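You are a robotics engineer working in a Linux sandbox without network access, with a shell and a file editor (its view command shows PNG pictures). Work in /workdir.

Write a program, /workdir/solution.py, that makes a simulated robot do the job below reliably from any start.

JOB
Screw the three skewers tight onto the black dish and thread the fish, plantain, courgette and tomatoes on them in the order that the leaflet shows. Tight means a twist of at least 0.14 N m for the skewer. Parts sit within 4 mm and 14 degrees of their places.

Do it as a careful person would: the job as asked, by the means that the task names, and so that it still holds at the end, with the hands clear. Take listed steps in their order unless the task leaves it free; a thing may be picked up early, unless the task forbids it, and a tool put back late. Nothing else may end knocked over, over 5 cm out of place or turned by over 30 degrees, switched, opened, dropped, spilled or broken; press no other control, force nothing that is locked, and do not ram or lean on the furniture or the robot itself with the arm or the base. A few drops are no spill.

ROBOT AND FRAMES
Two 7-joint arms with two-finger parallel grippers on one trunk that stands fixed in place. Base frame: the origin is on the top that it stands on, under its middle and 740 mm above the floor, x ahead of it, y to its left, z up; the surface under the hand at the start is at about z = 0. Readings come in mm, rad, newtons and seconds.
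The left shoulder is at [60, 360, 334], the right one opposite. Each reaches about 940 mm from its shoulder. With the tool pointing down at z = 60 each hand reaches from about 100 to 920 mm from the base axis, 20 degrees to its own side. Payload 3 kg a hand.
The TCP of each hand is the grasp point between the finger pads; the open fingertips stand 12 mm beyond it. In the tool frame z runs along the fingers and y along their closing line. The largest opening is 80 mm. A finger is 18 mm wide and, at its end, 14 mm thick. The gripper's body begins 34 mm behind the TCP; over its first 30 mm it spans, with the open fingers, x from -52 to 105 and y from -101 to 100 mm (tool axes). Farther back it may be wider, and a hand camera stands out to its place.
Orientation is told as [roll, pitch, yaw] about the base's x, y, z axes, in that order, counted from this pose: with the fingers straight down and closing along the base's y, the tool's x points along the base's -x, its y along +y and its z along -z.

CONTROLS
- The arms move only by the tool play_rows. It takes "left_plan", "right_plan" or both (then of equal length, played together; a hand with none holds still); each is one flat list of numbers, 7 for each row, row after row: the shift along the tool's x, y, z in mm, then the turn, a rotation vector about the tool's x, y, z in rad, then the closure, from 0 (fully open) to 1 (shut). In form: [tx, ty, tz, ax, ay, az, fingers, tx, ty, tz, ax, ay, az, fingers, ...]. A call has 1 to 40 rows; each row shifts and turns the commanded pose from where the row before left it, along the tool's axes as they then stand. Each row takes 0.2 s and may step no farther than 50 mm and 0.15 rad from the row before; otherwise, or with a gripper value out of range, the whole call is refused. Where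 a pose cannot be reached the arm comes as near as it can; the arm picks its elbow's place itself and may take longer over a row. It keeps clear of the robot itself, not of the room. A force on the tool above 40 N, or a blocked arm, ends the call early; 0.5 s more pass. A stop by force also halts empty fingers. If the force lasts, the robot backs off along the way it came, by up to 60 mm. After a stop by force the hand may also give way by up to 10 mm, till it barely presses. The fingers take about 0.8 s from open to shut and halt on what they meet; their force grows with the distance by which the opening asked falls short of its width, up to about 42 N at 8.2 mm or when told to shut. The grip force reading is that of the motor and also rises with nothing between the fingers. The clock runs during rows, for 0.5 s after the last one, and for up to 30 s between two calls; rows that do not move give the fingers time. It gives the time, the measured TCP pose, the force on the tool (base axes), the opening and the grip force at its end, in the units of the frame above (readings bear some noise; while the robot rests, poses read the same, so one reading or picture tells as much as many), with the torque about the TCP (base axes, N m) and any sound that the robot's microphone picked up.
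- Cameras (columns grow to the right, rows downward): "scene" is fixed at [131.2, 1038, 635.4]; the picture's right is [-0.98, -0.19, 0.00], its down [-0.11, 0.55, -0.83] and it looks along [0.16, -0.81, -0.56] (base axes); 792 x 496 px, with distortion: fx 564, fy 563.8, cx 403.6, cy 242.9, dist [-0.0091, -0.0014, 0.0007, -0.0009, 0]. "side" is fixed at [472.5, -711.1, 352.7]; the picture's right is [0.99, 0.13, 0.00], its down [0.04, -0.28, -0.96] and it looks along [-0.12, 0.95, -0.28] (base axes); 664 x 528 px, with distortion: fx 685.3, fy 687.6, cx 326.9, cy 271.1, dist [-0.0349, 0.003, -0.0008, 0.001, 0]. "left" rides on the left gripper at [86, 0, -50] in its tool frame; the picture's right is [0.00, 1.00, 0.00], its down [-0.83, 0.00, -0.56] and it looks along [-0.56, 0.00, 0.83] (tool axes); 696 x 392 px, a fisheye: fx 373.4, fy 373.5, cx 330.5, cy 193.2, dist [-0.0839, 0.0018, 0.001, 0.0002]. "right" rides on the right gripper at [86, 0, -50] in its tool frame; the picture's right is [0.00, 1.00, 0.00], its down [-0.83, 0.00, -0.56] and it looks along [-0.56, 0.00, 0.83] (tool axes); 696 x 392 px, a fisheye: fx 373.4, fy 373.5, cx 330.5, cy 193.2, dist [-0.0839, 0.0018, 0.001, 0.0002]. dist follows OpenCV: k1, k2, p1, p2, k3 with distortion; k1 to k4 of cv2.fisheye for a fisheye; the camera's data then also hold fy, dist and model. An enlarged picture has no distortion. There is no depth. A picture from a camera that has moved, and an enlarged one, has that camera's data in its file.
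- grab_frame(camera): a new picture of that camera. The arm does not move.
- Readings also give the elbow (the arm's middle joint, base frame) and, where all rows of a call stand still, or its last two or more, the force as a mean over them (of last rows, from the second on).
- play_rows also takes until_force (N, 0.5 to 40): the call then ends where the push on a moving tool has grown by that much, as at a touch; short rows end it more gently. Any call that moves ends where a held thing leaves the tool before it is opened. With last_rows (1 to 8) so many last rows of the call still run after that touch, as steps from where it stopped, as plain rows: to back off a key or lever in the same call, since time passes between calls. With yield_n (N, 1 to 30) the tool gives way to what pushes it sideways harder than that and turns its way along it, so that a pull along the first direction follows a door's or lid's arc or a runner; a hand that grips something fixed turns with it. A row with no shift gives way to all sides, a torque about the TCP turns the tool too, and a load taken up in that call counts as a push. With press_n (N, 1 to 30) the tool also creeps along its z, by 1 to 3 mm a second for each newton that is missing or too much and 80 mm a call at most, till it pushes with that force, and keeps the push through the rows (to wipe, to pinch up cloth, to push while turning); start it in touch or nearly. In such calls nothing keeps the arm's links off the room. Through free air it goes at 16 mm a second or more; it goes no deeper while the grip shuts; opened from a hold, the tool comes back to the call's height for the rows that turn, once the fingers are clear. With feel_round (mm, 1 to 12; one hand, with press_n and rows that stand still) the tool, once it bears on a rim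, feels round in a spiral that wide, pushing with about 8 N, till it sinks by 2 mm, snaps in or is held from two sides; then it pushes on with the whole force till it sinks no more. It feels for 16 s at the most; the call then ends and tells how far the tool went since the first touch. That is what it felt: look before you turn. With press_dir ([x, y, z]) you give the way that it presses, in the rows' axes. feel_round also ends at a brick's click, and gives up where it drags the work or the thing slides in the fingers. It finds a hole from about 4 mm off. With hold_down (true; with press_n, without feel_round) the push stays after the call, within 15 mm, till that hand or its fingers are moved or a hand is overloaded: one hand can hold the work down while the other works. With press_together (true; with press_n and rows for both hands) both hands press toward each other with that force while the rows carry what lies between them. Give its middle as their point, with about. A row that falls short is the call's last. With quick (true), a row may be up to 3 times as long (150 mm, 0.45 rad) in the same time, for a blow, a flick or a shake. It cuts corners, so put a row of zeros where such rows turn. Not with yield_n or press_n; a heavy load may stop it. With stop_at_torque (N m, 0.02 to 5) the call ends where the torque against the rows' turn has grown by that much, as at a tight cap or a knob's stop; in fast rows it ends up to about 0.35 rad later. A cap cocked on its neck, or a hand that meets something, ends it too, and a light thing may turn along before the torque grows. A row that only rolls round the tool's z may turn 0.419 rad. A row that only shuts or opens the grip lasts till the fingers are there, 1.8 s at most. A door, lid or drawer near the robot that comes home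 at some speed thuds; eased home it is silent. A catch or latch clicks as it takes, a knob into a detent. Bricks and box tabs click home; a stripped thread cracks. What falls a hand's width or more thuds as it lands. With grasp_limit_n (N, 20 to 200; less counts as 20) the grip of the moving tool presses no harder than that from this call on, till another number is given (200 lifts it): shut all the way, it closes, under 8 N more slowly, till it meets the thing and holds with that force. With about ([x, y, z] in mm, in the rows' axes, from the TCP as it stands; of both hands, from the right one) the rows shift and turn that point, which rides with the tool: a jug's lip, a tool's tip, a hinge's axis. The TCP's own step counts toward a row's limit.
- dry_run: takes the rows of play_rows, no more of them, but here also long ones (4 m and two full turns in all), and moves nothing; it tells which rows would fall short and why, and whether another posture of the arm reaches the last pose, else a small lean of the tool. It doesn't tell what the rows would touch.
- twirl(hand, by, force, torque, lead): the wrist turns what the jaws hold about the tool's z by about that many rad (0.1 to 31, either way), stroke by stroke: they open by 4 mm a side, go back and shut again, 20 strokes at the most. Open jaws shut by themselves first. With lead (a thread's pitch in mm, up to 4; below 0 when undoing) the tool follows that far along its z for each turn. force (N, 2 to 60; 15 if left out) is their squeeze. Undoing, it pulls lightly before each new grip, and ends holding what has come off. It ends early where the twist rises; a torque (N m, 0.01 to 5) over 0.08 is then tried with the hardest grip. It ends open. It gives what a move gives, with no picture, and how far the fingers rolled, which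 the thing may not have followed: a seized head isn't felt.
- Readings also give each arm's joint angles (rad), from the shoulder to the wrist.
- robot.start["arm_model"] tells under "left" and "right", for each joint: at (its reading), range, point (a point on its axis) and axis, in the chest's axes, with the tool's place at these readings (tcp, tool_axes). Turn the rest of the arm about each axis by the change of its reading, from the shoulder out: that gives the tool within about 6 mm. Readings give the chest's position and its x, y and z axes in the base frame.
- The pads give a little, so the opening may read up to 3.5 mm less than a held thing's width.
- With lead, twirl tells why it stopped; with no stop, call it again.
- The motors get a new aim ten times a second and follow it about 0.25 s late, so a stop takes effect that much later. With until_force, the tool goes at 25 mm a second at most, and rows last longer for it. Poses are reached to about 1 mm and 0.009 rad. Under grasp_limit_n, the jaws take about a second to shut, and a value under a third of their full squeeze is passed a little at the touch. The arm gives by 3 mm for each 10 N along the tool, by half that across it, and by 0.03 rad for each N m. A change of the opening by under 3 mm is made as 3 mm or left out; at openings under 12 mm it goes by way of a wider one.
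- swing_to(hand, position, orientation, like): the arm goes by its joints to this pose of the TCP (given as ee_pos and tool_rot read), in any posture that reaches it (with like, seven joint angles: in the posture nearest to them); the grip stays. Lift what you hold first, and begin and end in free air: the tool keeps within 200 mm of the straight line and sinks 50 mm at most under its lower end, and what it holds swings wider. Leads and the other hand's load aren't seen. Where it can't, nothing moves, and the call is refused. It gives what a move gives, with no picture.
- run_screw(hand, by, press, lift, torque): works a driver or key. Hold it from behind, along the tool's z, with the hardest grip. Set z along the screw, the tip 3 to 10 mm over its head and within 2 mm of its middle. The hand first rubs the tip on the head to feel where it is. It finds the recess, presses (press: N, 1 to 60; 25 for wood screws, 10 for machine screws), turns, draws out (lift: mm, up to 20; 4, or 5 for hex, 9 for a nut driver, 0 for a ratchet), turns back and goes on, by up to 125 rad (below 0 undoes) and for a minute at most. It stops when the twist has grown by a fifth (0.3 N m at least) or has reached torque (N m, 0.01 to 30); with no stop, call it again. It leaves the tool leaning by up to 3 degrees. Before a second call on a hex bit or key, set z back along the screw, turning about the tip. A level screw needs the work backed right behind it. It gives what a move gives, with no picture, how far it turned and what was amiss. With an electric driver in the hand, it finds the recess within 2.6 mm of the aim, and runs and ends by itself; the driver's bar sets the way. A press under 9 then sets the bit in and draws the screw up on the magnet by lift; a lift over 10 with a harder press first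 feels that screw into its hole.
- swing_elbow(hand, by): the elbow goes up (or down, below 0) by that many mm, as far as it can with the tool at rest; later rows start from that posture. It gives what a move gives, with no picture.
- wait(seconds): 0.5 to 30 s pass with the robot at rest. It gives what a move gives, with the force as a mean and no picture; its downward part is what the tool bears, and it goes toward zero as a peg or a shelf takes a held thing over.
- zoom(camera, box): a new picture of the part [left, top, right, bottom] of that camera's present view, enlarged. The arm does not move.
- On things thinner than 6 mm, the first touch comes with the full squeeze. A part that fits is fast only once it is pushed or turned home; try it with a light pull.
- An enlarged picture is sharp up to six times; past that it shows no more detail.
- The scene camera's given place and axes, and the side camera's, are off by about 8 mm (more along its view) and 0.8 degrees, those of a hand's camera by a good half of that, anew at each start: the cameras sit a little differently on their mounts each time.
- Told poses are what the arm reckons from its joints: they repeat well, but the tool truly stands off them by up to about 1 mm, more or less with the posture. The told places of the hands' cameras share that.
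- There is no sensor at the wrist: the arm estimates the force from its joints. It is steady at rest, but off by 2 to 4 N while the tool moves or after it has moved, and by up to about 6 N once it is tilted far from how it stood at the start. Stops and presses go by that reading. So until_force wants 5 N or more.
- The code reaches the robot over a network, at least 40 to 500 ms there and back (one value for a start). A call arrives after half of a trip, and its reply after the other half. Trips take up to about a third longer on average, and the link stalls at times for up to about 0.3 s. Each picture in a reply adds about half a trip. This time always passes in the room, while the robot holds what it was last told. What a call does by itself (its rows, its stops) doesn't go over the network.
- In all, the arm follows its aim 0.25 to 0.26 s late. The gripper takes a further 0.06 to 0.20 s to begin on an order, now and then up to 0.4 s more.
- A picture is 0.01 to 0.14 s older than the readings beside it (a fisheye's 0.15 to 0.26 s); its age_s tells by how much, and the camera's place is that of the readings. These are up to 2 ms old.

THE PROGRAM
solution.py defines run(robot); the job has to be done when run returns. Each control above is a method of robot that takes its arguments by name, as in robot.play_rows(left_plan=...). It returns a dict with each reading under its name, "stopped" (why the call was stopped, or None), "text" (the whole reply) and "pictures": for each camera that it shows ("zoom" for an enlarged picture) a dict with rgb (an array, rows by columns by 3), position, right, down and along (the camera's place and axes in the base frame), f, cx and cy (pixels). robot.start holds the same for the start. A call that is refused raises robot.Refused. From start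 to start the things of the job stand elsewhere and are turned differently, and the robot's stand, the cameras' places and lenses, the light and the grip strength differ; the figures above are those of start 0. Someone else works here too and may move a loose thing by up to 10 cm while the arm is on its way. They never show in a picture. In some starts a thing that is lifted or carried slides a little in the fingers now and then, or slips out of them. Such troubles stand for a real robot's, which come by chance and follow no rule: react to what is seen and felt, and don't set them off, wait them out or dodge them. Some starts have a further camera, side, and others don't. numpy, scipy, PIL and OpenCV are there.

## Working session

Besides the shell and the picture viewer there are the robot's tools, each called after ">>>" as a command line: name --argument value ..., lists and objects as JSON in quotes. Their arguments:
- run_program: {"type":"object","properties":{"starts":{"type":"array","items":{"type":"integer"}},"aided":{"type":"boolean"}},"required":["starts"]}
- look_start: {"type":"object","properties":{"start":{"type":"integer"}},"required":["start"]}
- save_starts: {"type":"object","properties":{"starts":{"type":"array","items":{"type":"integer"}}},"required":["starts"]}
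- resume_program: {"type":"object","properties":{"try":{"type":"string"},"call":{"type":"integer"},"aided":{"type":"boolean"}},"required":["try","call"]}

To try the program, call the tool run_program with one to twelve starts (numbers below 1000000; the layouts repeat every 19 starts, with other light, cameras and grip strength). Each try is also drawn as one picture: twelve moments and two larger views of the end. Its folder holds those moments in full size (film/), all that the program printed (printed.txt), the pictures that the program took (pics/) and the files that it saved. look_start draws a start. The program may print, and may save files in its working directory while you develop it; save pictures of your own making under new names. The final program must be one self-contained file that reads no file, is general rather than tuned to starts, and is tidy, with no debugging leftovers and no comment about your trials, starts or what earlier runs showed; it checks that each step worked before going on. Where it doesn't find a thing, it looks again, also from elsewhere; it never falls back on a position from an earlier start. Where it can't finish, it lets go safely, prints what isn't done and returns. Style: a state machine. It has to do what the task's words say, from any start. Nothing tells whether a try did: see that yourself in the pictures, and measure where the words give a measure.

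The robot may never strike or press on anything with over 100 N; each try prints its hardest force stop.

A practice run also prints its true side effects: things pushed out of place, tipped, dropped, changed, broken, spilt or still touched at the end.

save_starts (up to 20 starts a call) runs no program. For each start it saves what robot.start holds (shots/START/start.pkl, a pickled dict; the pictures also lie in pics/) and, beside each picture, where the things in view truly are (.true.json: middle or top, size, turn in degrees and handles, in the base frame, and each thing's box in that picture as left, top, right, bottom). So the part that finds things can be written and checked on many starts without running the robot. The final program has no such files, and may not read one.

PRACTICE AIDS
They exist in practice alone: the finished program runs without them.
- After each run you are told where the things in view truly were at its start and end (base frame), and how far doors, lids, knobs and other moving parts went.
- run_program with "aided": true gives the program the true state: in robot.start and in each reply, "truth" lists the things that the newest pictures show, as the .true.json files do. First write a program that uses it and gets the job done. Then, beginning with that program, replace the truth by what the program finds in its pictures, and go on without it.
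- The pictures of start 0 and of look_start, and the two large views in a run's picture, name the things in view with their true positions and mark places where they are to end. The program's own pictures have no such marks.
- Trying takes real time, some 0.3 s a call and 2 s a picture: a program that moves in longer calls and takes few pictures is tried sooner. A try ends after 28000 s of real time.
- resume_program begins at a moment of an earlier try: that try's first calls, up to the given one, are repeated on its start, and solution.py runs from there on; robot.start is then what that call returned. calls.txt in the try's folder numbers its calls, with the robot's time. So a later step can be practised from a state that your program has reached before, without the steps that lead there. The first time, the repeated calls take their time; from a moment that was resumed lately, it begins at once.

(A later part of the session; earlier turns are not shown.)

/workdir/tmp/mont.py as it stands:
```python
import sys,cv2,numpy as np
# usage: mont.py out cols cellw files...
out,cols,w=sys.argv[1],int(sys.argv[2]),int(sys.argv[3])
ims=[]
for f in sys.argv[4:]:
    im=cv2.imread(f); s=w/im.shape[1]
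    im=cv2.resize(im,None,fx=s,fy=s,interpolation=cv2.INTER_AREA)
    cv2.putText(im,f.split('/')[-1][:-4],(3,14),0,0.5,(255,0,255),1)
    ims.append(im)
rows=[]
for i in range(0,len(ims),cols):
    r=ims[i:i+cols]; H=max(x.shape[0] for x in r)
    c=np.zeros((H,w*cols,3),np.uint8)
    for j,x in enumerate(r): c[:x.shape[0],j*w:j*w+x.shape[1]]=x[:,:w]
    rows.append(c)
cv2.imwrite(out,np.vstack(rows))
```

>>> run_program --starts '[0]'

```text
start 0: the program ran to its end; ended at 9 s after 42 calls; force stops 0; side effects: none; picture: runs/012_start0/film.png
truly, at the start (base frame, mm): skewer dish middle [351.0, 189.0, 15.0], turned -87.0 degrees; plantain slice middle [210.0, 182.0, 11.0], turned -20.0 degrees; fish chunk middle [332.0, 566.0, 25.0], turned -36.0 degrees; courgette slice middle [547.0, -142.0, 9.0], turned 56.0 degrees; cherry tomato middle [177.0, -16.0, 14.0], turned -35.0 degrees; courgette slice middle [250.0, -138.0, 9.0], turned 88.0 degrees; cherry tomato middle [476.0, 126.0, 14.0], turned -15.0 degrees; plantain slice middle [180.0, 246.0, 11.0], turned 16.0 degrees; fish chunk middle [225.0, 442.0, 25.0], turned -53.0 degrees; fish chunk middle [210.0, 583.0, 25.0], turned -78.0 degrees; courgette slice middle [516.0, 60.0, 9.0], turned 60.0 degrees; cherry tomato middle [455.0, 185.0, 14.0], turned 117.0 degrees; plantain slice middle [388.0, 398.0, 23.0], turned -11.0 degrees; skewer middle [321.0, -184.0, 85.0], turned -85.0 degrees; skewer middle [396.0, -178.0, 85.0], turned -85.0 degrees; skewer middle [471.0, -172.0, 85.0], turned -85.0 degrees
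truly, at the end (base frame, mm): skewer dish middle [351.0, 189.0, 15.0], turned -87.0 degrees; plantain slice middle [210.0, 182.0, 11.0], turned -20.0 degrees; fish chunk middle [332.0, 566.0, 25.0], turned -36.0 degrees; courgette slice middle [547.0, -142.0, 9.0], turned 56.0 degrees; cherry tomato middle [177.0, -16.0, 14.0], turned -35.0 degrees; courgette slice middle [250.0, -138.0, 9.0], turned 88.0 degrees; cherry tomato middle [476.0, 126.0, 14.0], turned -15.0 degrees; plantain slice middle [180.0, 246.0, 11.0], turned 16.0 degrees; fish chunk middle [225.0, 442.0, 25.0], turned -53.0 degrees; fish chunk middle [210.0, 583.0, 25.0], turned -78.0 degrees; courgette slice middle [516.0, 60.0, 9.0], turned 60.0 degrees; cherry tomato middle [455.0, 185.0, 14.0], turned 117.0 degrees; plantain slice middle [388.0, 398.0, 23.0], turned -11.0 degrees; skewer middle [321.0, -184.0, 85.0], turned -85.0 degrees; skewer middle [396.0, -178.0, 85.0], turned -85.0 degrees; skewer middle [471.0, -172.0, 85.0], turned -85.0 degrees
es)
[225, 442] 0.35 0 0.2 every row is in reach
[225, 442] 0.6 0 0.1 every row is in reach
[153, -55] 0 0 0.3 left hand would fall short: row 2, 3 (row 2: joint 1, 2 at its end (1 is at the shoulder); short by 5.0 mm and 0.0 rad; another posture of the arm reaches the last pose)
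[153, -55] 0 1.57 0.4 every row is in reach
[153, -55] 0 -1.57 0.4 left hand would fall short: row 2, 3 (row 2: joint 1, 2 at its end (1 is at the shoulder); short by 5.0 mm and 0.052 rad; another posture of the arm reaches the last pose)
[153, -55] 0.35 0 0.1 every row is in reach
[153, -55] 0.6 0 0.1 every row is in reach
[126, 170] 0 0 0.3 left hand would fall short: row 2, 3 (row 2: joint 4 at its end (1 is at the shoulder); short by 75.0 mm and 0.0 rad; no clear posture reaches the last pose from here; it does with the tool turned by [0.122, 0.227, 0.0] rad about the base axes)
[126, 170] 0 1.57 0.3 left hand would fall short: row 2, 3 (row 2: joint 4 at its end (1 is at the shoulder); short by 72.0 mm and 0.698 rad; no clear posture reaches the last pose from here; it does with the tool turned by [0.122, 0.227, 0.0] rad about the base axes)
[126, 170] 0 -1.57 0.3 left hand would fall short: row 2, 3 (row 2: joint 4 at its end (1 is at the shoulder); short by 72.0 mm and 0.698 rad; no clear posture reaches the last pose from here; it does with the tool turned by [0.244, 0.087, 0.0] rad about the base axes)
[126, 170] 0.35 0 0.1 every row is in reach
[126, 170] 0.6 0 0.1 every row is in reach
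[180, 360] 0 0 0.2 left hand would fall short: row 2, 3 (row 2: the arm would meet the robot's body; short by 161.0 mm and 0.0 rad; no clear posture reaches the last pose from here)
[180, 360] 0 1.57 0.2 left hand would fall short: row 2, 3 (row 2: the arm would meet the robot's body; short by 160.0 mm and 1.082 rad; no clear posture reaches the last pose from here)
[180, 360] 0 -1.57 0.3 left hand would fall short: row 2, 3 (row 2: the arm would meet the robot's body; short by 160.0 mm and 1.082 rad; no clear posture reaches the last pose from here)
[180, 360] 0.35 0 0.2 left hand would fall short: row 2, 3 (row 2: the arm would meet the robot's body; short by 85.0 mm and 0.0 rad; no clear posture reaches the last pose from here)
[180, 360] 0.6 0 0.2 left hand would fall short: row 2, 3 (row 2: the arm would meet the robot's body; short by 23.0 mm and 0.0 rad; no clear posture reaches the last pose from here; it does with the tool turned by [-0.297, 0.367, 0.209] rad about the base axes)
```

```bash
cd /workdir; d=$(ls -d runs/*|tail -1); cat $d/printed.txt | cut -c1-380| head -34
```

```text
move left t 1.4 [399.5, 400.4, 249.7] [0.0, -0.003, 0.0] F [1.9, 0.1, 0.0] T [0.0, 0.3, 0.08] op 80.0 gf 0.0 stop None pics [] dt 0.6
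{'stopped': None, 'text': 'left hand would fall short: row 1 (row 1: joint 4 at its end (1 is at the shoulder); short by 34.0 mm and 0.0 rad; another posture of the arm reaches the last pose)', 'left hand would fall short': 'row 1 (row 1: joint 4 at its end (1 is at the shoulder); short by 34.0 mm and 0.0 rad; another posture of the arm reaches the last pose)', 'pictures': {}}
[187, 417] 0 0 0.2 left hand would fall short: row 2, 3 (row 2: joint 2, 4 at its end (1 is at the shoulder); short by 130.0 mm and 0.0 rad; no clear posture reaches the last pose from here)
[187, 417] 0 1.57 0.3 left hand would fall short: row 2, 3 (row 2: joint 2, 4 at its end (1 is at the shoulder); short by 130.0 mm and 0.942 rad; no clear posture reaches the last pose from here)
[187, 417] 0 -1.57 0.3 left hand would fall short: row 2, 3 (row 2: joint 2, 4 at its end (1 is at the shoulder); short by 130.0 mm and 0.942 rad; no clear posture reaches the last pose from here)
[187, 417] 0.35 0 0.3 left hand would fall short: row 2, 3 (row 2: joint 2, 4 at its end (1 is at the shoulder); short by 45.0 mm and 0.0 rad; no clear posture reaches the last pose from here; it does with the tool turned by [-0.471, 0.192, 0.122] rad about the base axes)
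[187, 417] 0.6 0 0.3 left hand would fall short: row 3 (row 3: the arm would meet the robot's body; short by 45.0 mm and 0.0 rad; no clear posture reaches the last pose from here; it does with the tool turned by [-0.209, 0.105, 0.105] rad about the base axes)
[202, 454] 0 0 0.2 left hand would fall short: row 2, 3 (row 2: joint 4 at its end (1 is at the shoulder); short by 103.0 mm and 0.0 rad; no clear posture reaches the last pose from here; it does with the tool turned by [-0.506, 0.105, 0.0] rad about the base axes)
[202, 454] 0 1.57 0.3 left hand would fall short: row 2, 3 (row 2: joint 2, 4 at its end (1 is at the shoulder); short by 101.0 mm and 0.838 rad; no clear posture reaches the last pose from here; it does with the tool turned by [-0.297, 0.436, 0.0] rad about the base axes)
[202, 454] 0 -1.57 0.3 left hand would fall short: row 2, 3 (row 2: joint 2, 4 at its end (1 is at the shoulder); short by 101.0 mm and 0.838 rad; no clear posture reaches the last pose from here; it does with the tool turned by [-0.297, 0.436, 0.0] rad about the base axes)
[202, 454] 0.35 0 0.2 left hand would fall short: row 2, 3 (row 2: joint 2, 4 at its end (1 is at the shoulder); short by 12.0 mm and 0.0 rad; no clear posture reaches the last pose from here; it does with the tool turned by [-0.244, 0.052, 0.07] rad about the base axes)
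[202, 454] 0.6 0 0.1 every row is in reach
[180, 246] 0 0 0.3 left hand would fall short: row 2, 3 (row 2: joint 2, 4 at its end (1 is at the shoulder); short by 105.0 mm and 0.0 rad; no clear posture reaches the last pose from here; it does with the tool turned by [0.367, 0.384, 0.0] rad about the base axes)
[180, 246] 0 1.57 0.3 left hand would fall short: row 2, 3 (row 2: joint 2, 4 at its end (1 is at the shoulder); short by 105.0 mm and 0.855 rad; no clear posture reaches the last pose from here)
[180, 246] 0 -1.57 0.3 left hand would fall short: row 2, 3 (row 2: joint 2, 4 at its end (1 is at the shoulder); short by 105.0 mm and 0.855 rad; no clear posture reaches the last pose from here)
[180, 246] 0.35 0 0.3 left hand would fall short: row 2, 3 (row 2: joint 4 at its end (1 is at the shoulder); short by 20.0 mm and 0.0 rad; no clear posture reaches the last pose from here; it does with the tool turned by [0.0, 0.262, 0.07] rad about the base axes)
[180, 246] 0.6 0 0.1 every row is in reach
[203, 567] 0 0 0.3 left hand would fall short: row 2 (row 2: joint 4 at its end (1 is at the shoulder); short by 9.0 mm and 0.0 rad; another posture of the arm reaches the last pose)
[203, 567] 0 1.57 0.3 left hand would fall short: row 2 (row 2: joint 4 at its end (1 is at the shoulder); short by 8.0 mm and 0.087 rad; another posture of the arm reaches the last pose)
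[203, 567] 0 -1.57 0.3 left hand would fall short: row 2 (row 2: joint 4 at its end (1 is at the shoulder); short by 8.0 mm and 0.087 rad; another posture of the arm reaches the last pose)
[203, 567] 0.35 0 0.1 every row is in reach
[203, 567] 0.6 0 0.4 every row is in reach
[225, 442] 0 0 0.2 left hand would fall short: row 2, 3 (row 2: joint 4 at its end (1 is at the shoulder); short by 89.0 mm and 0.0 rad; no clear posture reaches the last pose from here; it does with the tool turned by [-0.489, 0.175, 0.0] rad about the base axes)
[225, 442] 0 1.57 0.2 left hand would fall short: row 2, 3 (row 2: joint 2, 4 at its end (1 is at the shoulder); short by 87.0 mm and 0.768 rad; no clear posture reaches the last pose from here; it does with the tool turned by [-0.489, 0.175, 0.0] rad about the base axes)
[225, 442] 0 -1.57 0.3 left hand would fall short: row 2, 3 (row 2: joint 2, 4 at its end (1 is at the shoulder); short by 87.0 mm and 0.768 rad; no clear posture reaches the last pose from here; it does with the tool turned by [-0.227, 0.471, 0.0] rad about the base axes)
[225, 442] 0.35 0 0.2 every row is in reach
[225, 442] 0.6 0 0.1 every row is in reach
[153, -55] 0 0 0.3 left hand would fall short: row 2, 3 (row 2: joint 1, 2 at its end (1 is at the shoulder); short by 5.0 mm and 0.0 rad; another posture of the arm reaches the last pose)
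[153, -55] 0 1.57 0.4 every row is in reach
[153, -55] 0 -1.57 0.4 left hand would fall short: row 2, 3 (row 2: joint 1, 2 at its end (1 is at the shoulder); short by 5.0 mm and 0.052 rad; another posture of the arm reaches the last pose)
[153, -55] 0.35 0 0.1 every row is in reach
[153, -55] 0.6 0 0.1 every row is in reach
[126, 170] 0 0 0.3 left hand would fall short: row 2, 3 (row 2: joint 4 at its end (1 is at the shoulder); short by 75.0 mm and 0.0 rad; no clear posture reaches the last pose from here; it does with the tool turned by [0.122, 0.227, 0.0] rad about the base axes)
[126, 170] 0 1.57 0.3 left hand would fall short: row 2, 3 (row 2: joint 4 at its end (1 is at the shoulder); short by 72.0 mm and 0.698 rad; no clear posture reaches the last pose from here; it does with the tool turned by [0.122, 0.227, 0.0] rad about the base axes)
```

```bash
cd /workdir; df -h . | tail -1
mkdir -p src; cat > src/a_base.py <<'E'
import itertools

import cv2
import numpy as np
from scipy.optimize import least_squares
from scipy.spatial.transform import Rotation

UP = np.array([0.0, 0.0, 1.0])
TOOL_DOWN = np.diag([-1.0, 1.0, -1.0])


def turn(axis, angle):
    """Rotation matrix about a unit axis, or about 'x', 'y' or 'z'."""
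    x, y, z = np.eye(3)["xyz".index(axis)] if isinstance(axis, str) else axis
    k = np.array([[0, -z, y], [z, 0, -x], [-y, x, 0]])
    return np.eye(3) + np.sin(angle) * k + (1 - np.cos(angle)) * k @ k


def rotvec(R):
    return cv2.Rodrigues(np.ascontiguousarray(R))[0].ravel()


def from_rotvec(v):
    return cv2.Rodrigues(np.array(v, float))[0]


def unit(v):
    return np.asarray(v, float) / np.linalg.norm(v)


def hand_axes(yaw, lean=0.0, roll=0.0):
    """Tool axes with the fingers down; a lean above 0 raises the camera's side."""
    return turn("z", yaw) @ turn("x", roll) @ turn("y", lean) @ TOOL_DOWN


class Kinematics:
    """One arm's joints, from the model that the robot tells."""

    def __init__(self, model, chest):
        self.at = np.array(model["at"])
        self.low, self.high = np.array(model["range"]).T
        self.points = np.array(model["point"]) + chest
        self.axes = np.array([unit(a) for a in model["axis"]])
        self.tcp = np.array(model["tcp"]) + chest
        self.tool = Rotation.from_matrix(np.array(model["tool_axes"]).T).as_matrix()
        self.shoulder = self.points[0]

    def forward(self, q):
        """The tool's place and axes, and each joint's point and axis."""
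        R, t = np.eye(3), np.zeros(3)
        points, axes = np.empty((7, 3)), np.empty((7, 3))
        for i in range(7):
            points[i], axes[i] = R @ self.points[i] + t, R @ self.axes[i]
            R = R @ from_rotvec(self.axes[i] * (q[i] - self.at[i]))
            t = points[i] - R @ self.points[i]
        return R @ self.tcp + t, R @ self.tool, points, axes

    def solve(self, p, R, seed, free=range(7), margin=0.06):
        """Joint angles near the seed that reach the pose, or None."""
        q, free = np.array(seed, float), list(free)
        for _ in range(30):
            here, axes_now, points, axes = self.forward(q)
            error = np.r_[(p - here) / 300, rotvec(R @ axes_now.T)]
            if np.abs(error).max() < 2e-3:
                return q
            J = np.c_[np.cross(axes, here - points) / 300, axes].T[:, free]
            step = J.T @ np.linalg.solve(J @ J.T + 1e-3 * np.eye(6), error)
            q[free] += step * min(1, 0.5 / np.abs(step).max())
            q = np.clip(q, self.low + margin, self.high - margin)
        return None

    def posture(self, p, R):
        """The elbow-up joint angles for a pose, or None."""
        wrist = p - 210 * R[:, 2] - self.shoulder
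        if not 170 < np.linalg.norm(wrist) < 790:
            return None
        seed = np.array([np.arctan2(wrist[1], wrist[0]) * self.axes[0, 2], 0.2, 0, 2.0, 0, 1.0, 0])
        left_over = rotvec(self.forward(seed)[1].T @ R)
        seed[6] = left_over[2] * np.sign(self.axes[6] @ self.tool[:, 2])
        middle = (self.low[6] + self.high[6]) / 2
        seed[6] = (seed[6] - middle + np.pi) % (2 * np.pi) - np.pi + middle
        return self.solve(p, R, seed, free=(0, 1, 3, 4, 5, 6), margin=0.12)
E
cat > solution.py <<'E'
import sys; sys.path.insert(0,'/workdir'); sys.path.insert(0,'/workdir/src')
from a_base import *
import time
def run(robot):
    s=robot.start
    K={h:Kinematics(s['arm_model'][h],np.array(s['chest position'])) for h in('left','right')}
    def swing(h,p,R):
        p=np.array(p,float); t=time.time(); q=K[h].posture(p,R); t1=time.time()
        if q is None: print('no ik',h,p); return
        e=Rotation.from_matrix(R@TOOL_DOWN).as_euler('xyz')
        try: r=robot.swing_to(hand=h,position=[float(x) for x in p],orientation=[float(x) for x in e],like=[float(x) for x in q])
        except robot.Refused as ex: print('refused',ex); return
        print(h,p,e.round(3),'->',r['time'],r[h+'_ee_pos'],r[h+'_tool_rot'],q.round(2),r[h+'_joint angles'],'ik %.3f real %.1f'%(t1-t,time.time()-t1),r['stopped'],[l for l in r['text'].split('\n') if not l.startswith(('left','right','chest','time'))])
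    d=np.radians(34)
    swing('right',[300,-600,420],hand_axes(-0.8,0.3))
    for y in (450,150):
        swing('left',[403,y,430],hand_axes(0,d)); robot.grab_frame(camera='left')
    swing('left',[300,600,420],hand_axes(0.8,0.3))
    for y in (-450,-150):
        swing('right',[403,y,430],hand_axes(0,d)); robot.grab_frame(camera='right')
    swing('right',[350,100,230],hand_axes(2.0,0))
    swing('right',[350,100,230],hand_axes(-1.0,0))
    swing('right',[240,-400,230],hand_axes(0,0.7))
    swing('right',[190,330,230],hand_axes(1.3,-0.1))
    robot.grab_frame(camera='scene')
E
```

```text
/dev/vda        252G  1.6G   80G   2% /
```

>>> run_program --starts '[1]'

```text
start 1: the program ran to its end; ended at 23 s after 14 calls; force stops 0; side effects: none; picture: runs/013_start1/film.png
truly, at the start (base frame, mm): skewer dish middle [260.0, -7.0, 15.0], turned 157.0 degrees; plantain slice middle [484.0, 221.0, 23.0], turned 71.0 degrees; fish chunk middle [184.0, 207.0, 13.0], turned -98.0 degrees; courgette slice middle [525.0, -290.0, 9.0], turned -115.0 degrees; cherry tomato middle [247.0, -211.0, 26.0], turned -142.0 degrees; courgette slice middle [509.0, 3.0, 9.0], turned -75.0 degrees; cherry tomato middle [442.0, -146.0, 15.0], turned -174.0 degrees; plantain slice middle [224.0, 368.0, 18.0], turned 147.0 degrees; fish chunk middle [385.0, 330.0, 25.0], turned -97.0 degrees; fish chunk middle [443.0, 79.0, 13.0], turned -16.0 degrees; courgette slice middle [395.0, -429.0, 9.0], turned 52.0 degrees; cherry tomato middle [467.0, -435.0, 14.0], turned 138.0 degrees; plantain slice middle [262.0, 180.0, 20.0], turned -42.0 degrees; skewer middle [279.0, -331.0, 85.0], turned -92.0 degrees; skewer middle [354.0, -333.0, 85.0], turned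 -92.0 degrees; skewer middle [429.0, -336.0, 85.0], turned -92.0 degrees
truly, at the end (base frame, mm): skewer dish middle [260.0, -7.0, 15.0], turned 157.0 degrees; plantain slice middle [484.0, 221.0, 23.0], turned 71.0 degrees; fish chunk middle [184.0, 207.0, 13.0], turned -98.0 degrees; courgette slice middle [525.0, -290.0, 9.0], turned -115.0 degrees; cherry tomato middle [247.0, -211.0, 26.0], turned -142.0 degrees; courgette slice middle [509.0, 3.0, 9.0], turned -75.0 degrees; cherry tomato middle [442.0, -146.0, 15.0], turned -174.0 degrees; plantain slice middle [224.0, 368.0, 18.0], turned 147.0 degrees; fish chunk middle [385.0, 330.0, 25.0], turned -97.0 degrees; fish chunk middle [443.0, 79.0, 13.0], turned -16.0 degrees; courgette slice middle [395.0, -429.0, 9.0], turned 52.0 degrees; cherry tomato middle [467.0, -435.0, 14.0], turned 138.0 degrees; plantain slice middle [262.0, 180.0, 20.0], turned -42.0 degrees; skewer middle [279.0, -331.0, 85.0], turned -92.0 degrees; skewer middle [354.0, -333.0, 85.0], turned -92.0 degrees; skewer middle [429.0, -336.0, 85.0], turned -92.0 degrees
right [ 300. -600.  420.] [ 0.   0.3 -0.8] -> 2.4 [299.3, -600.2, 420.2] [0.0, 0.304, -0.803] [-0.79 -0.49  0.    2.29  0.    1.64  0.01] [-0.764, -0.489, -0.021, 2.29, -0.003, 1.644, 0.023] ik 0.001 real 0.9 None []
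left [403. 450. 430.] [0.    0.593 0.   ] -> 4.7 [402.7, 449.8, 430.0] [0.0, 0.595, -0.002] [-0.19 -0.25  0.    2.06 -0.11  1.91 -0.19] [-0.175, -0.251, -0.01, 2.059, -0.112, 1.916, -0.192] ik 0.001 real 0.8 None []
left [403. 150. 430.] [0.    0.593 0.   ] -> 7.1 [402.7, 149.6, 429.5] [0.002, 0.592, 0.003] [ 0.42 -0.14  0.    1.96  0.24  1.87  0.42] [0.41, -0.145, 0.007, 1.96, 0.241, 1.869, 0.428] ik 0.001 real 0.8 None []
left [300. 600. 420.] [0.  0.3 0.8] -> 10.4 [299.8, 600.2, 420.1] [0.0, 0.304, 0.803] [-0.79 -0.49  0.    2.29  0.    1.64  0.01] [-0.761, -0.489, -0.023, 2.292, -0.003, 1.641, 0.023] ik 0.001 real 1.1 None []
right [ 403. -450.  430.] [0.    0.593 0.   ] -> 13.1 [402.3, -450.1, 429.7] [-0.002, 0.595, -0.002] [-0.19 -0.25  0.    2.06 -0.11  1.91 -0.19] [-0.182, -0.251, -0.005, 2.061, -0.112, 1.916, -0.19] ik 0.001 real 1.0 None []
right [ 403. -150.  430.] [0.    0.593 0.   ] -> 15.5 [402.2, -150.6, 430.1] [0.0, 0.591, -0.001] [ 0.42 -0.14  0.    1.96  0.24  1.87  0.42] [0.398, -0.148, 0.017, 1.96, 0.241, 1.871, 0.422] ik 0.001 real 0.8 None []
right [350. 100. 230.] [0. 0. 2.] -> 19.4 [350.0, 99.6, 230.1] [0.0, 0.0, 1.998] [ 1.01  0.12  0.    2.2  -0.    0.82 -0.99] [0.949, 0.115, 0.059, 2.204, -0.01, 0.822, -0.983] ik 0.001 real 1.3 None []
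no ik right [350. 100. 230.]
right [ 240. -400.  230.] [0.  0.7 0. ] -> 22.3 [239.9, -400.2, 229.6] [0.005, 0.7, 0.003] [-0.13 -0.53  0.    2.85 -0.08  1.51 -0.09] [-0.126, -0.525, -0.005, 2.855, -0.084, 1.508, -0.096] ik 0.001 real 1.2 None []
refused it found no way there; nothing moved
```

```bash
cd /workdir; d=$(ls -d runs/*|tail -1); cat $d/printed.txt | cut -c1-330| head -5; python3 tmp/mont.py tmp/a.png 2 696 $(ls $d/pics/*.png | grep -v 000_)
```

```text
right [ 300. -600.  420.] [ 0.   0.3 -0.8] -> 2.4 [299.3, -600.2, 420.2] [0.0, 0.304, -0.803] [-0.79 -0.49  0.    2.29  0.    1.64  0.01] [-0.764, -0.489, -0.021, 2.29, -0.003, 1.644, 0.023] ik 0.001 real 0.9 None []
left [403. 450. 430.] [0.    0.593 0.   ] -> 4.7 [402.7, 449.8, 430.0] [0.0, 0.595, -0.002] [-0.19 -0.25  0.    2.06 -0.11  1.91 -0.19] [-0.175, -0.251, -0.01, 2.059, -0.112, 1.916, -0.192] ik 0.001 real 0.8 None []
left [403. 150. 430.] [0.    0.593 0.   ] -> 7.1 [402.7, 149.6, 429.5] [0.002, 0.592, 0.003] [ 0.42 -0.14  0.    1.96  0.24  1.87  0.42] [0.41, -0.145, 0.007, 1.96, 0.241, 1.869, 0.428] ik 0.001 real 0.8 None []
left [300. 600. 420.] [0.  0.3 0.8] -> 10.4 [299.8, 600.2, 420.1] [0.0, 0.304, 0.803] [-0.79 -0.49  0.    2.29  0.    1.64  0.01] [-0.761, -0.489, -0.023, 2.292, -0.003, 1.641, 0.023] ik 0.001 real 1.1 None []
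right [ 403. -450.  430.] [0.    0.593 0.   ] -> 13.1 [402.3, -450.1, 429.7] [-0.002, 0.595, -0.002] [-0.19 -0.25  0.    2.06 -0.11  1.91 -0.19] [-0.182, -0.251, -0.005, 2.061, -0.112, 1.916, -0.19] ik 0.001 real 1.0 None []
```

View /workdir/tmp/a.png

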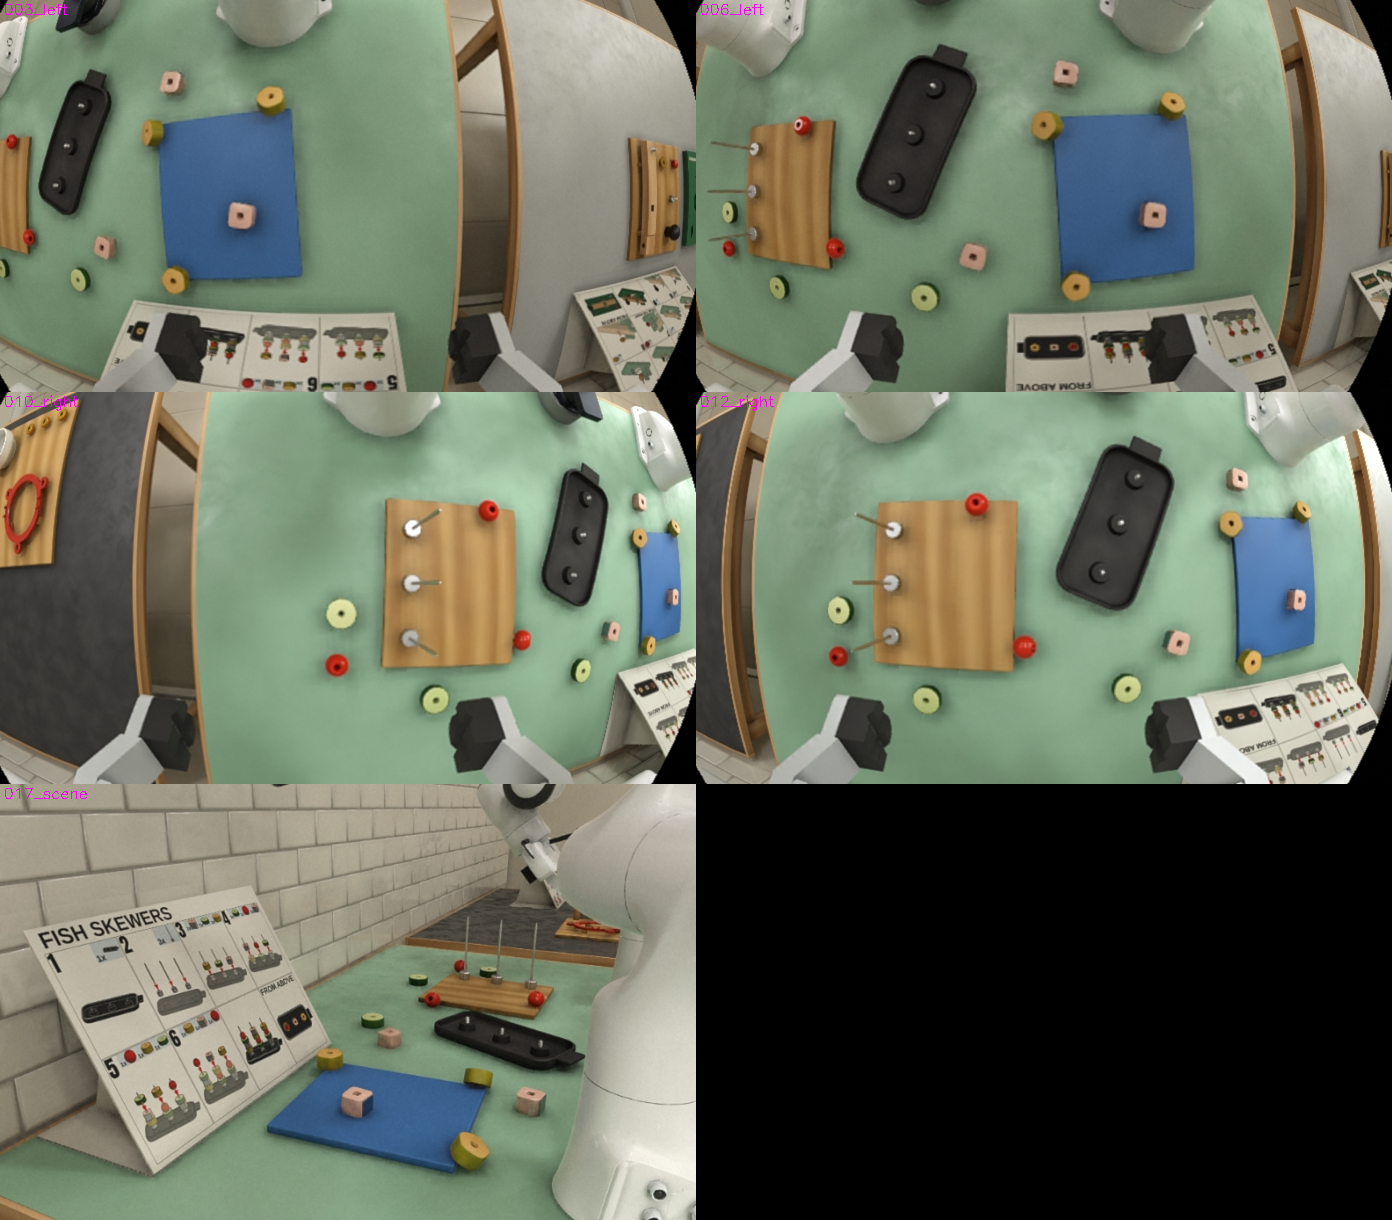

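```bash
cd /workdir; ls . src tmp runs; cat src/a_base.py; cat lib0.py
```

```text
.:
__pycache__
lib0.py
pics
runs
shots
solution.py
src
start0
tmp

runs:
002_start1
003_start0
004_start0
005_start0
006_start0
007_start0
008_start0
009_start0
010_start0
011_start0
012_start0
013_start1

src:
__pycache__
a_base.py

tmp:
a.png
all_left0.png
all_left1.png
all_right0.png
all_right1.png
all_scene0.png
all_scene1.png
all_side0.png
all_side1.png
b.png
geo.py
mont.py
summ.py
import itertools

import cv2
import numpy as np
from scipy.optimize import least_squares
from scipy.spatial.transform import Rotation

UP = np.array([0.0, 0.0, 1.0])
TOOL_DOWN = np.diag([-1.0, 1.0, -1.0])


def turn(axis, angle):
    """Rotation matrix about a unit axis, or about 'x', 'y' or 'z'."""
    x, y, z = np.eye(3)["xyz".index(axis)] if isinstance(axis, str) else axis
    k = np.array([[0, -z, y], [z, 0, -x], [-y, x, 0]])
    return np.eye(3) + np.sin(angle) * k + (1 - np.cos(angle)) * k @ k


def rotvec(R):
    return cv2.Rodrigues(np.ascontiguousarray(R))[0].ravel()


def from_rotvec(v):
    return cv2.Rodrigues(np.array(v, float))[0]


def unit(v):
    return np.asarray(v, float) / np.linalg.norm(v)


def hand_axes(yaw, lean=0.0, roll=0.0):
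    """Tool axes with the fingers down; a lean above 0 raises the camera's side."""
    return turn("z", yaw) @ turn("x", roll) @ turn("y", lean) @ TOOL_DOWN


class Kinematics:
    """One arm's joints, from the model that the robot tells."""

    def __init__(self, model, chest):
        self.at = np.array(model["at"])
        self.low, self.high = np.array(model["range"]).T
        self.points = np.array(model["point"]) + chest
        self.axes = np.array([unit(a) for a in model["axis"]])
        self.tcp = np.array(model["tcp"]) + chest
        self.tool = Rotation.from_matrix(np.array(model["tool_axes"]).T).as_matrix()
        self.shoulder = self.points[0]

    def forward(self, q):
        """The tool's place and axes, and each joint's point and axis."""
        R, t = np.eye(3), np.zeros(3)
        points, axes = np.empty((7, 3)), np.empty((7, 3))
        for i in range(7):
            points[i], axes[i] = R @ self.points[i] + t, R @ self.axes[i]
            R = R @ from_rotvec(self.axes[i] * (q[i] - self.at[i]))
            t = points[i] - R @ self.points[i]
        return R @ self.tcp + t, R @ self.tool, points, axes

    def solve(self, p, R, seed, free=range(7), margin=0.06):
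        """Joint angles near the seed that reach the pose, or None."""
        q, free = np.array(seed, float), list(free)
        for _ in range(30):
            here, axes_now, points, axes = self.forward(q)
            error = np.r_[(p - here) / 300, rotvec(R @ axes_now.T)]
            if np.abs(error).max() < 2e-3:
                return q
            J = np.c_[np.cross(axes, here - points) / 300, axes].T[:, free]
            step = J.T @ np.linalg.solve(J @ J.T + 1e-3 * np.eye(6), error)
            q[free] += step * min(1, 0.5 / np.abs(step).max())
            q = np.clip(q, self.low + margin, self.high - margin)
        return None

    def posture(self, p, R):
        """The elbow-up joint angles for a pose, or None."""
        wrist = p - 210 * R[:, 2] - self.shoulder
        if not 170 < np.linalg.norm(wrist) < 790:
            return None
        seed = np.array([np.arctan2(wrist[1], wrist[0]) * self.axes[0, 2], 0.2, 0, 2.0, 0, 1.0, 0])
        left_over = rotvec(self.forward(seed)[1].T @ R)
        seed[6] = left_over[2] * np.sign(self.axes[6] @ self.tool[:, 2])
        middle = (self.low[6] + self.high[6]) / 2
        seed[6] = (seed[6] - middle + np.pi) % (2 * np.pi) - np.pi + middle
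        return self.solve(p, R, seed, free=(0, 1, 3, 4, 5, 6), margin=0.12)
import numpy as np, cv2, pickle, time
from scipy.spatial.transform import Rotation as Rot
R0=np.diag([-1.,1,-1])
def rpy(r,p,y): return Rot.from_euler('xyz',[r,p,y]).as_matrix()@R0
class Bot:
    def __init__(s,robot):
        s.r=robot; s.last=robot.start; s.g={'left':0.,'right':0.}
    def pose(s,h):
        return np.array(s.last[h+'_ee_pos'],float), rpy(*s.last[h+'_tool_rot'])
    def call(s,name,**k):
        t=time.time()
        r=getattr(s.r,name)(**k)
        if 'left_ee_pos' in r: s.last=r
        s.dt=time.time()-t
        return r
    def rows(s,h,p,R,step=45,rstep=0.14,g=None):
        p0,Ra=s.pose(h); p=np.array(p,float)
        if g is not None: s.g[h]=g
        rv=Rot.from_matrix(Ra.T@R).as_rotvec()
        n=int(max(1,np.ceil(np.linalg.norm(p-p0)/step),np.ceil(np.linalg.norm(rv)/rstep)))
        out=[]
        for i in range(n):
            Ri=Ra@Rot.from_rotvec(rv*i/n).as_matrix()
            out+=list(Ri.T@(p-p0)/n)+list(rv/n)+[s.g[h]]
        return [float(x) for x in out]
    def move(s,h,p,R,step=45,rstep=0.14,g=None,**k):
        r=s.call('play_rows',**{h+'_plan':s.rows(h,p,R,step,rstep,g)},**k)
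        s.show(h,'move')
        return r
    def grip(s,h,g,**k):
        s.g[h]=g
        r=s.call('play_rows',**{h+'_plan':[0,0,0,0,0,0,g]},**k); s.show(h,'grip'); return r
    def show(s,h,tag=''):
        r=s.last
        print(tag,h,'t',r['time'],r[h+'_ee_pos'],r[h+'_tool_rot'],'F',r[h+'_force'],'T',r[h+'_ft_torque'],'op',r[h+'_opening'],'gf',r[h+'_gripper_force'],'stop',r['stopped'],'pics',list(r.get('pictures',{})),'dt %.1f'%s.dt)
```

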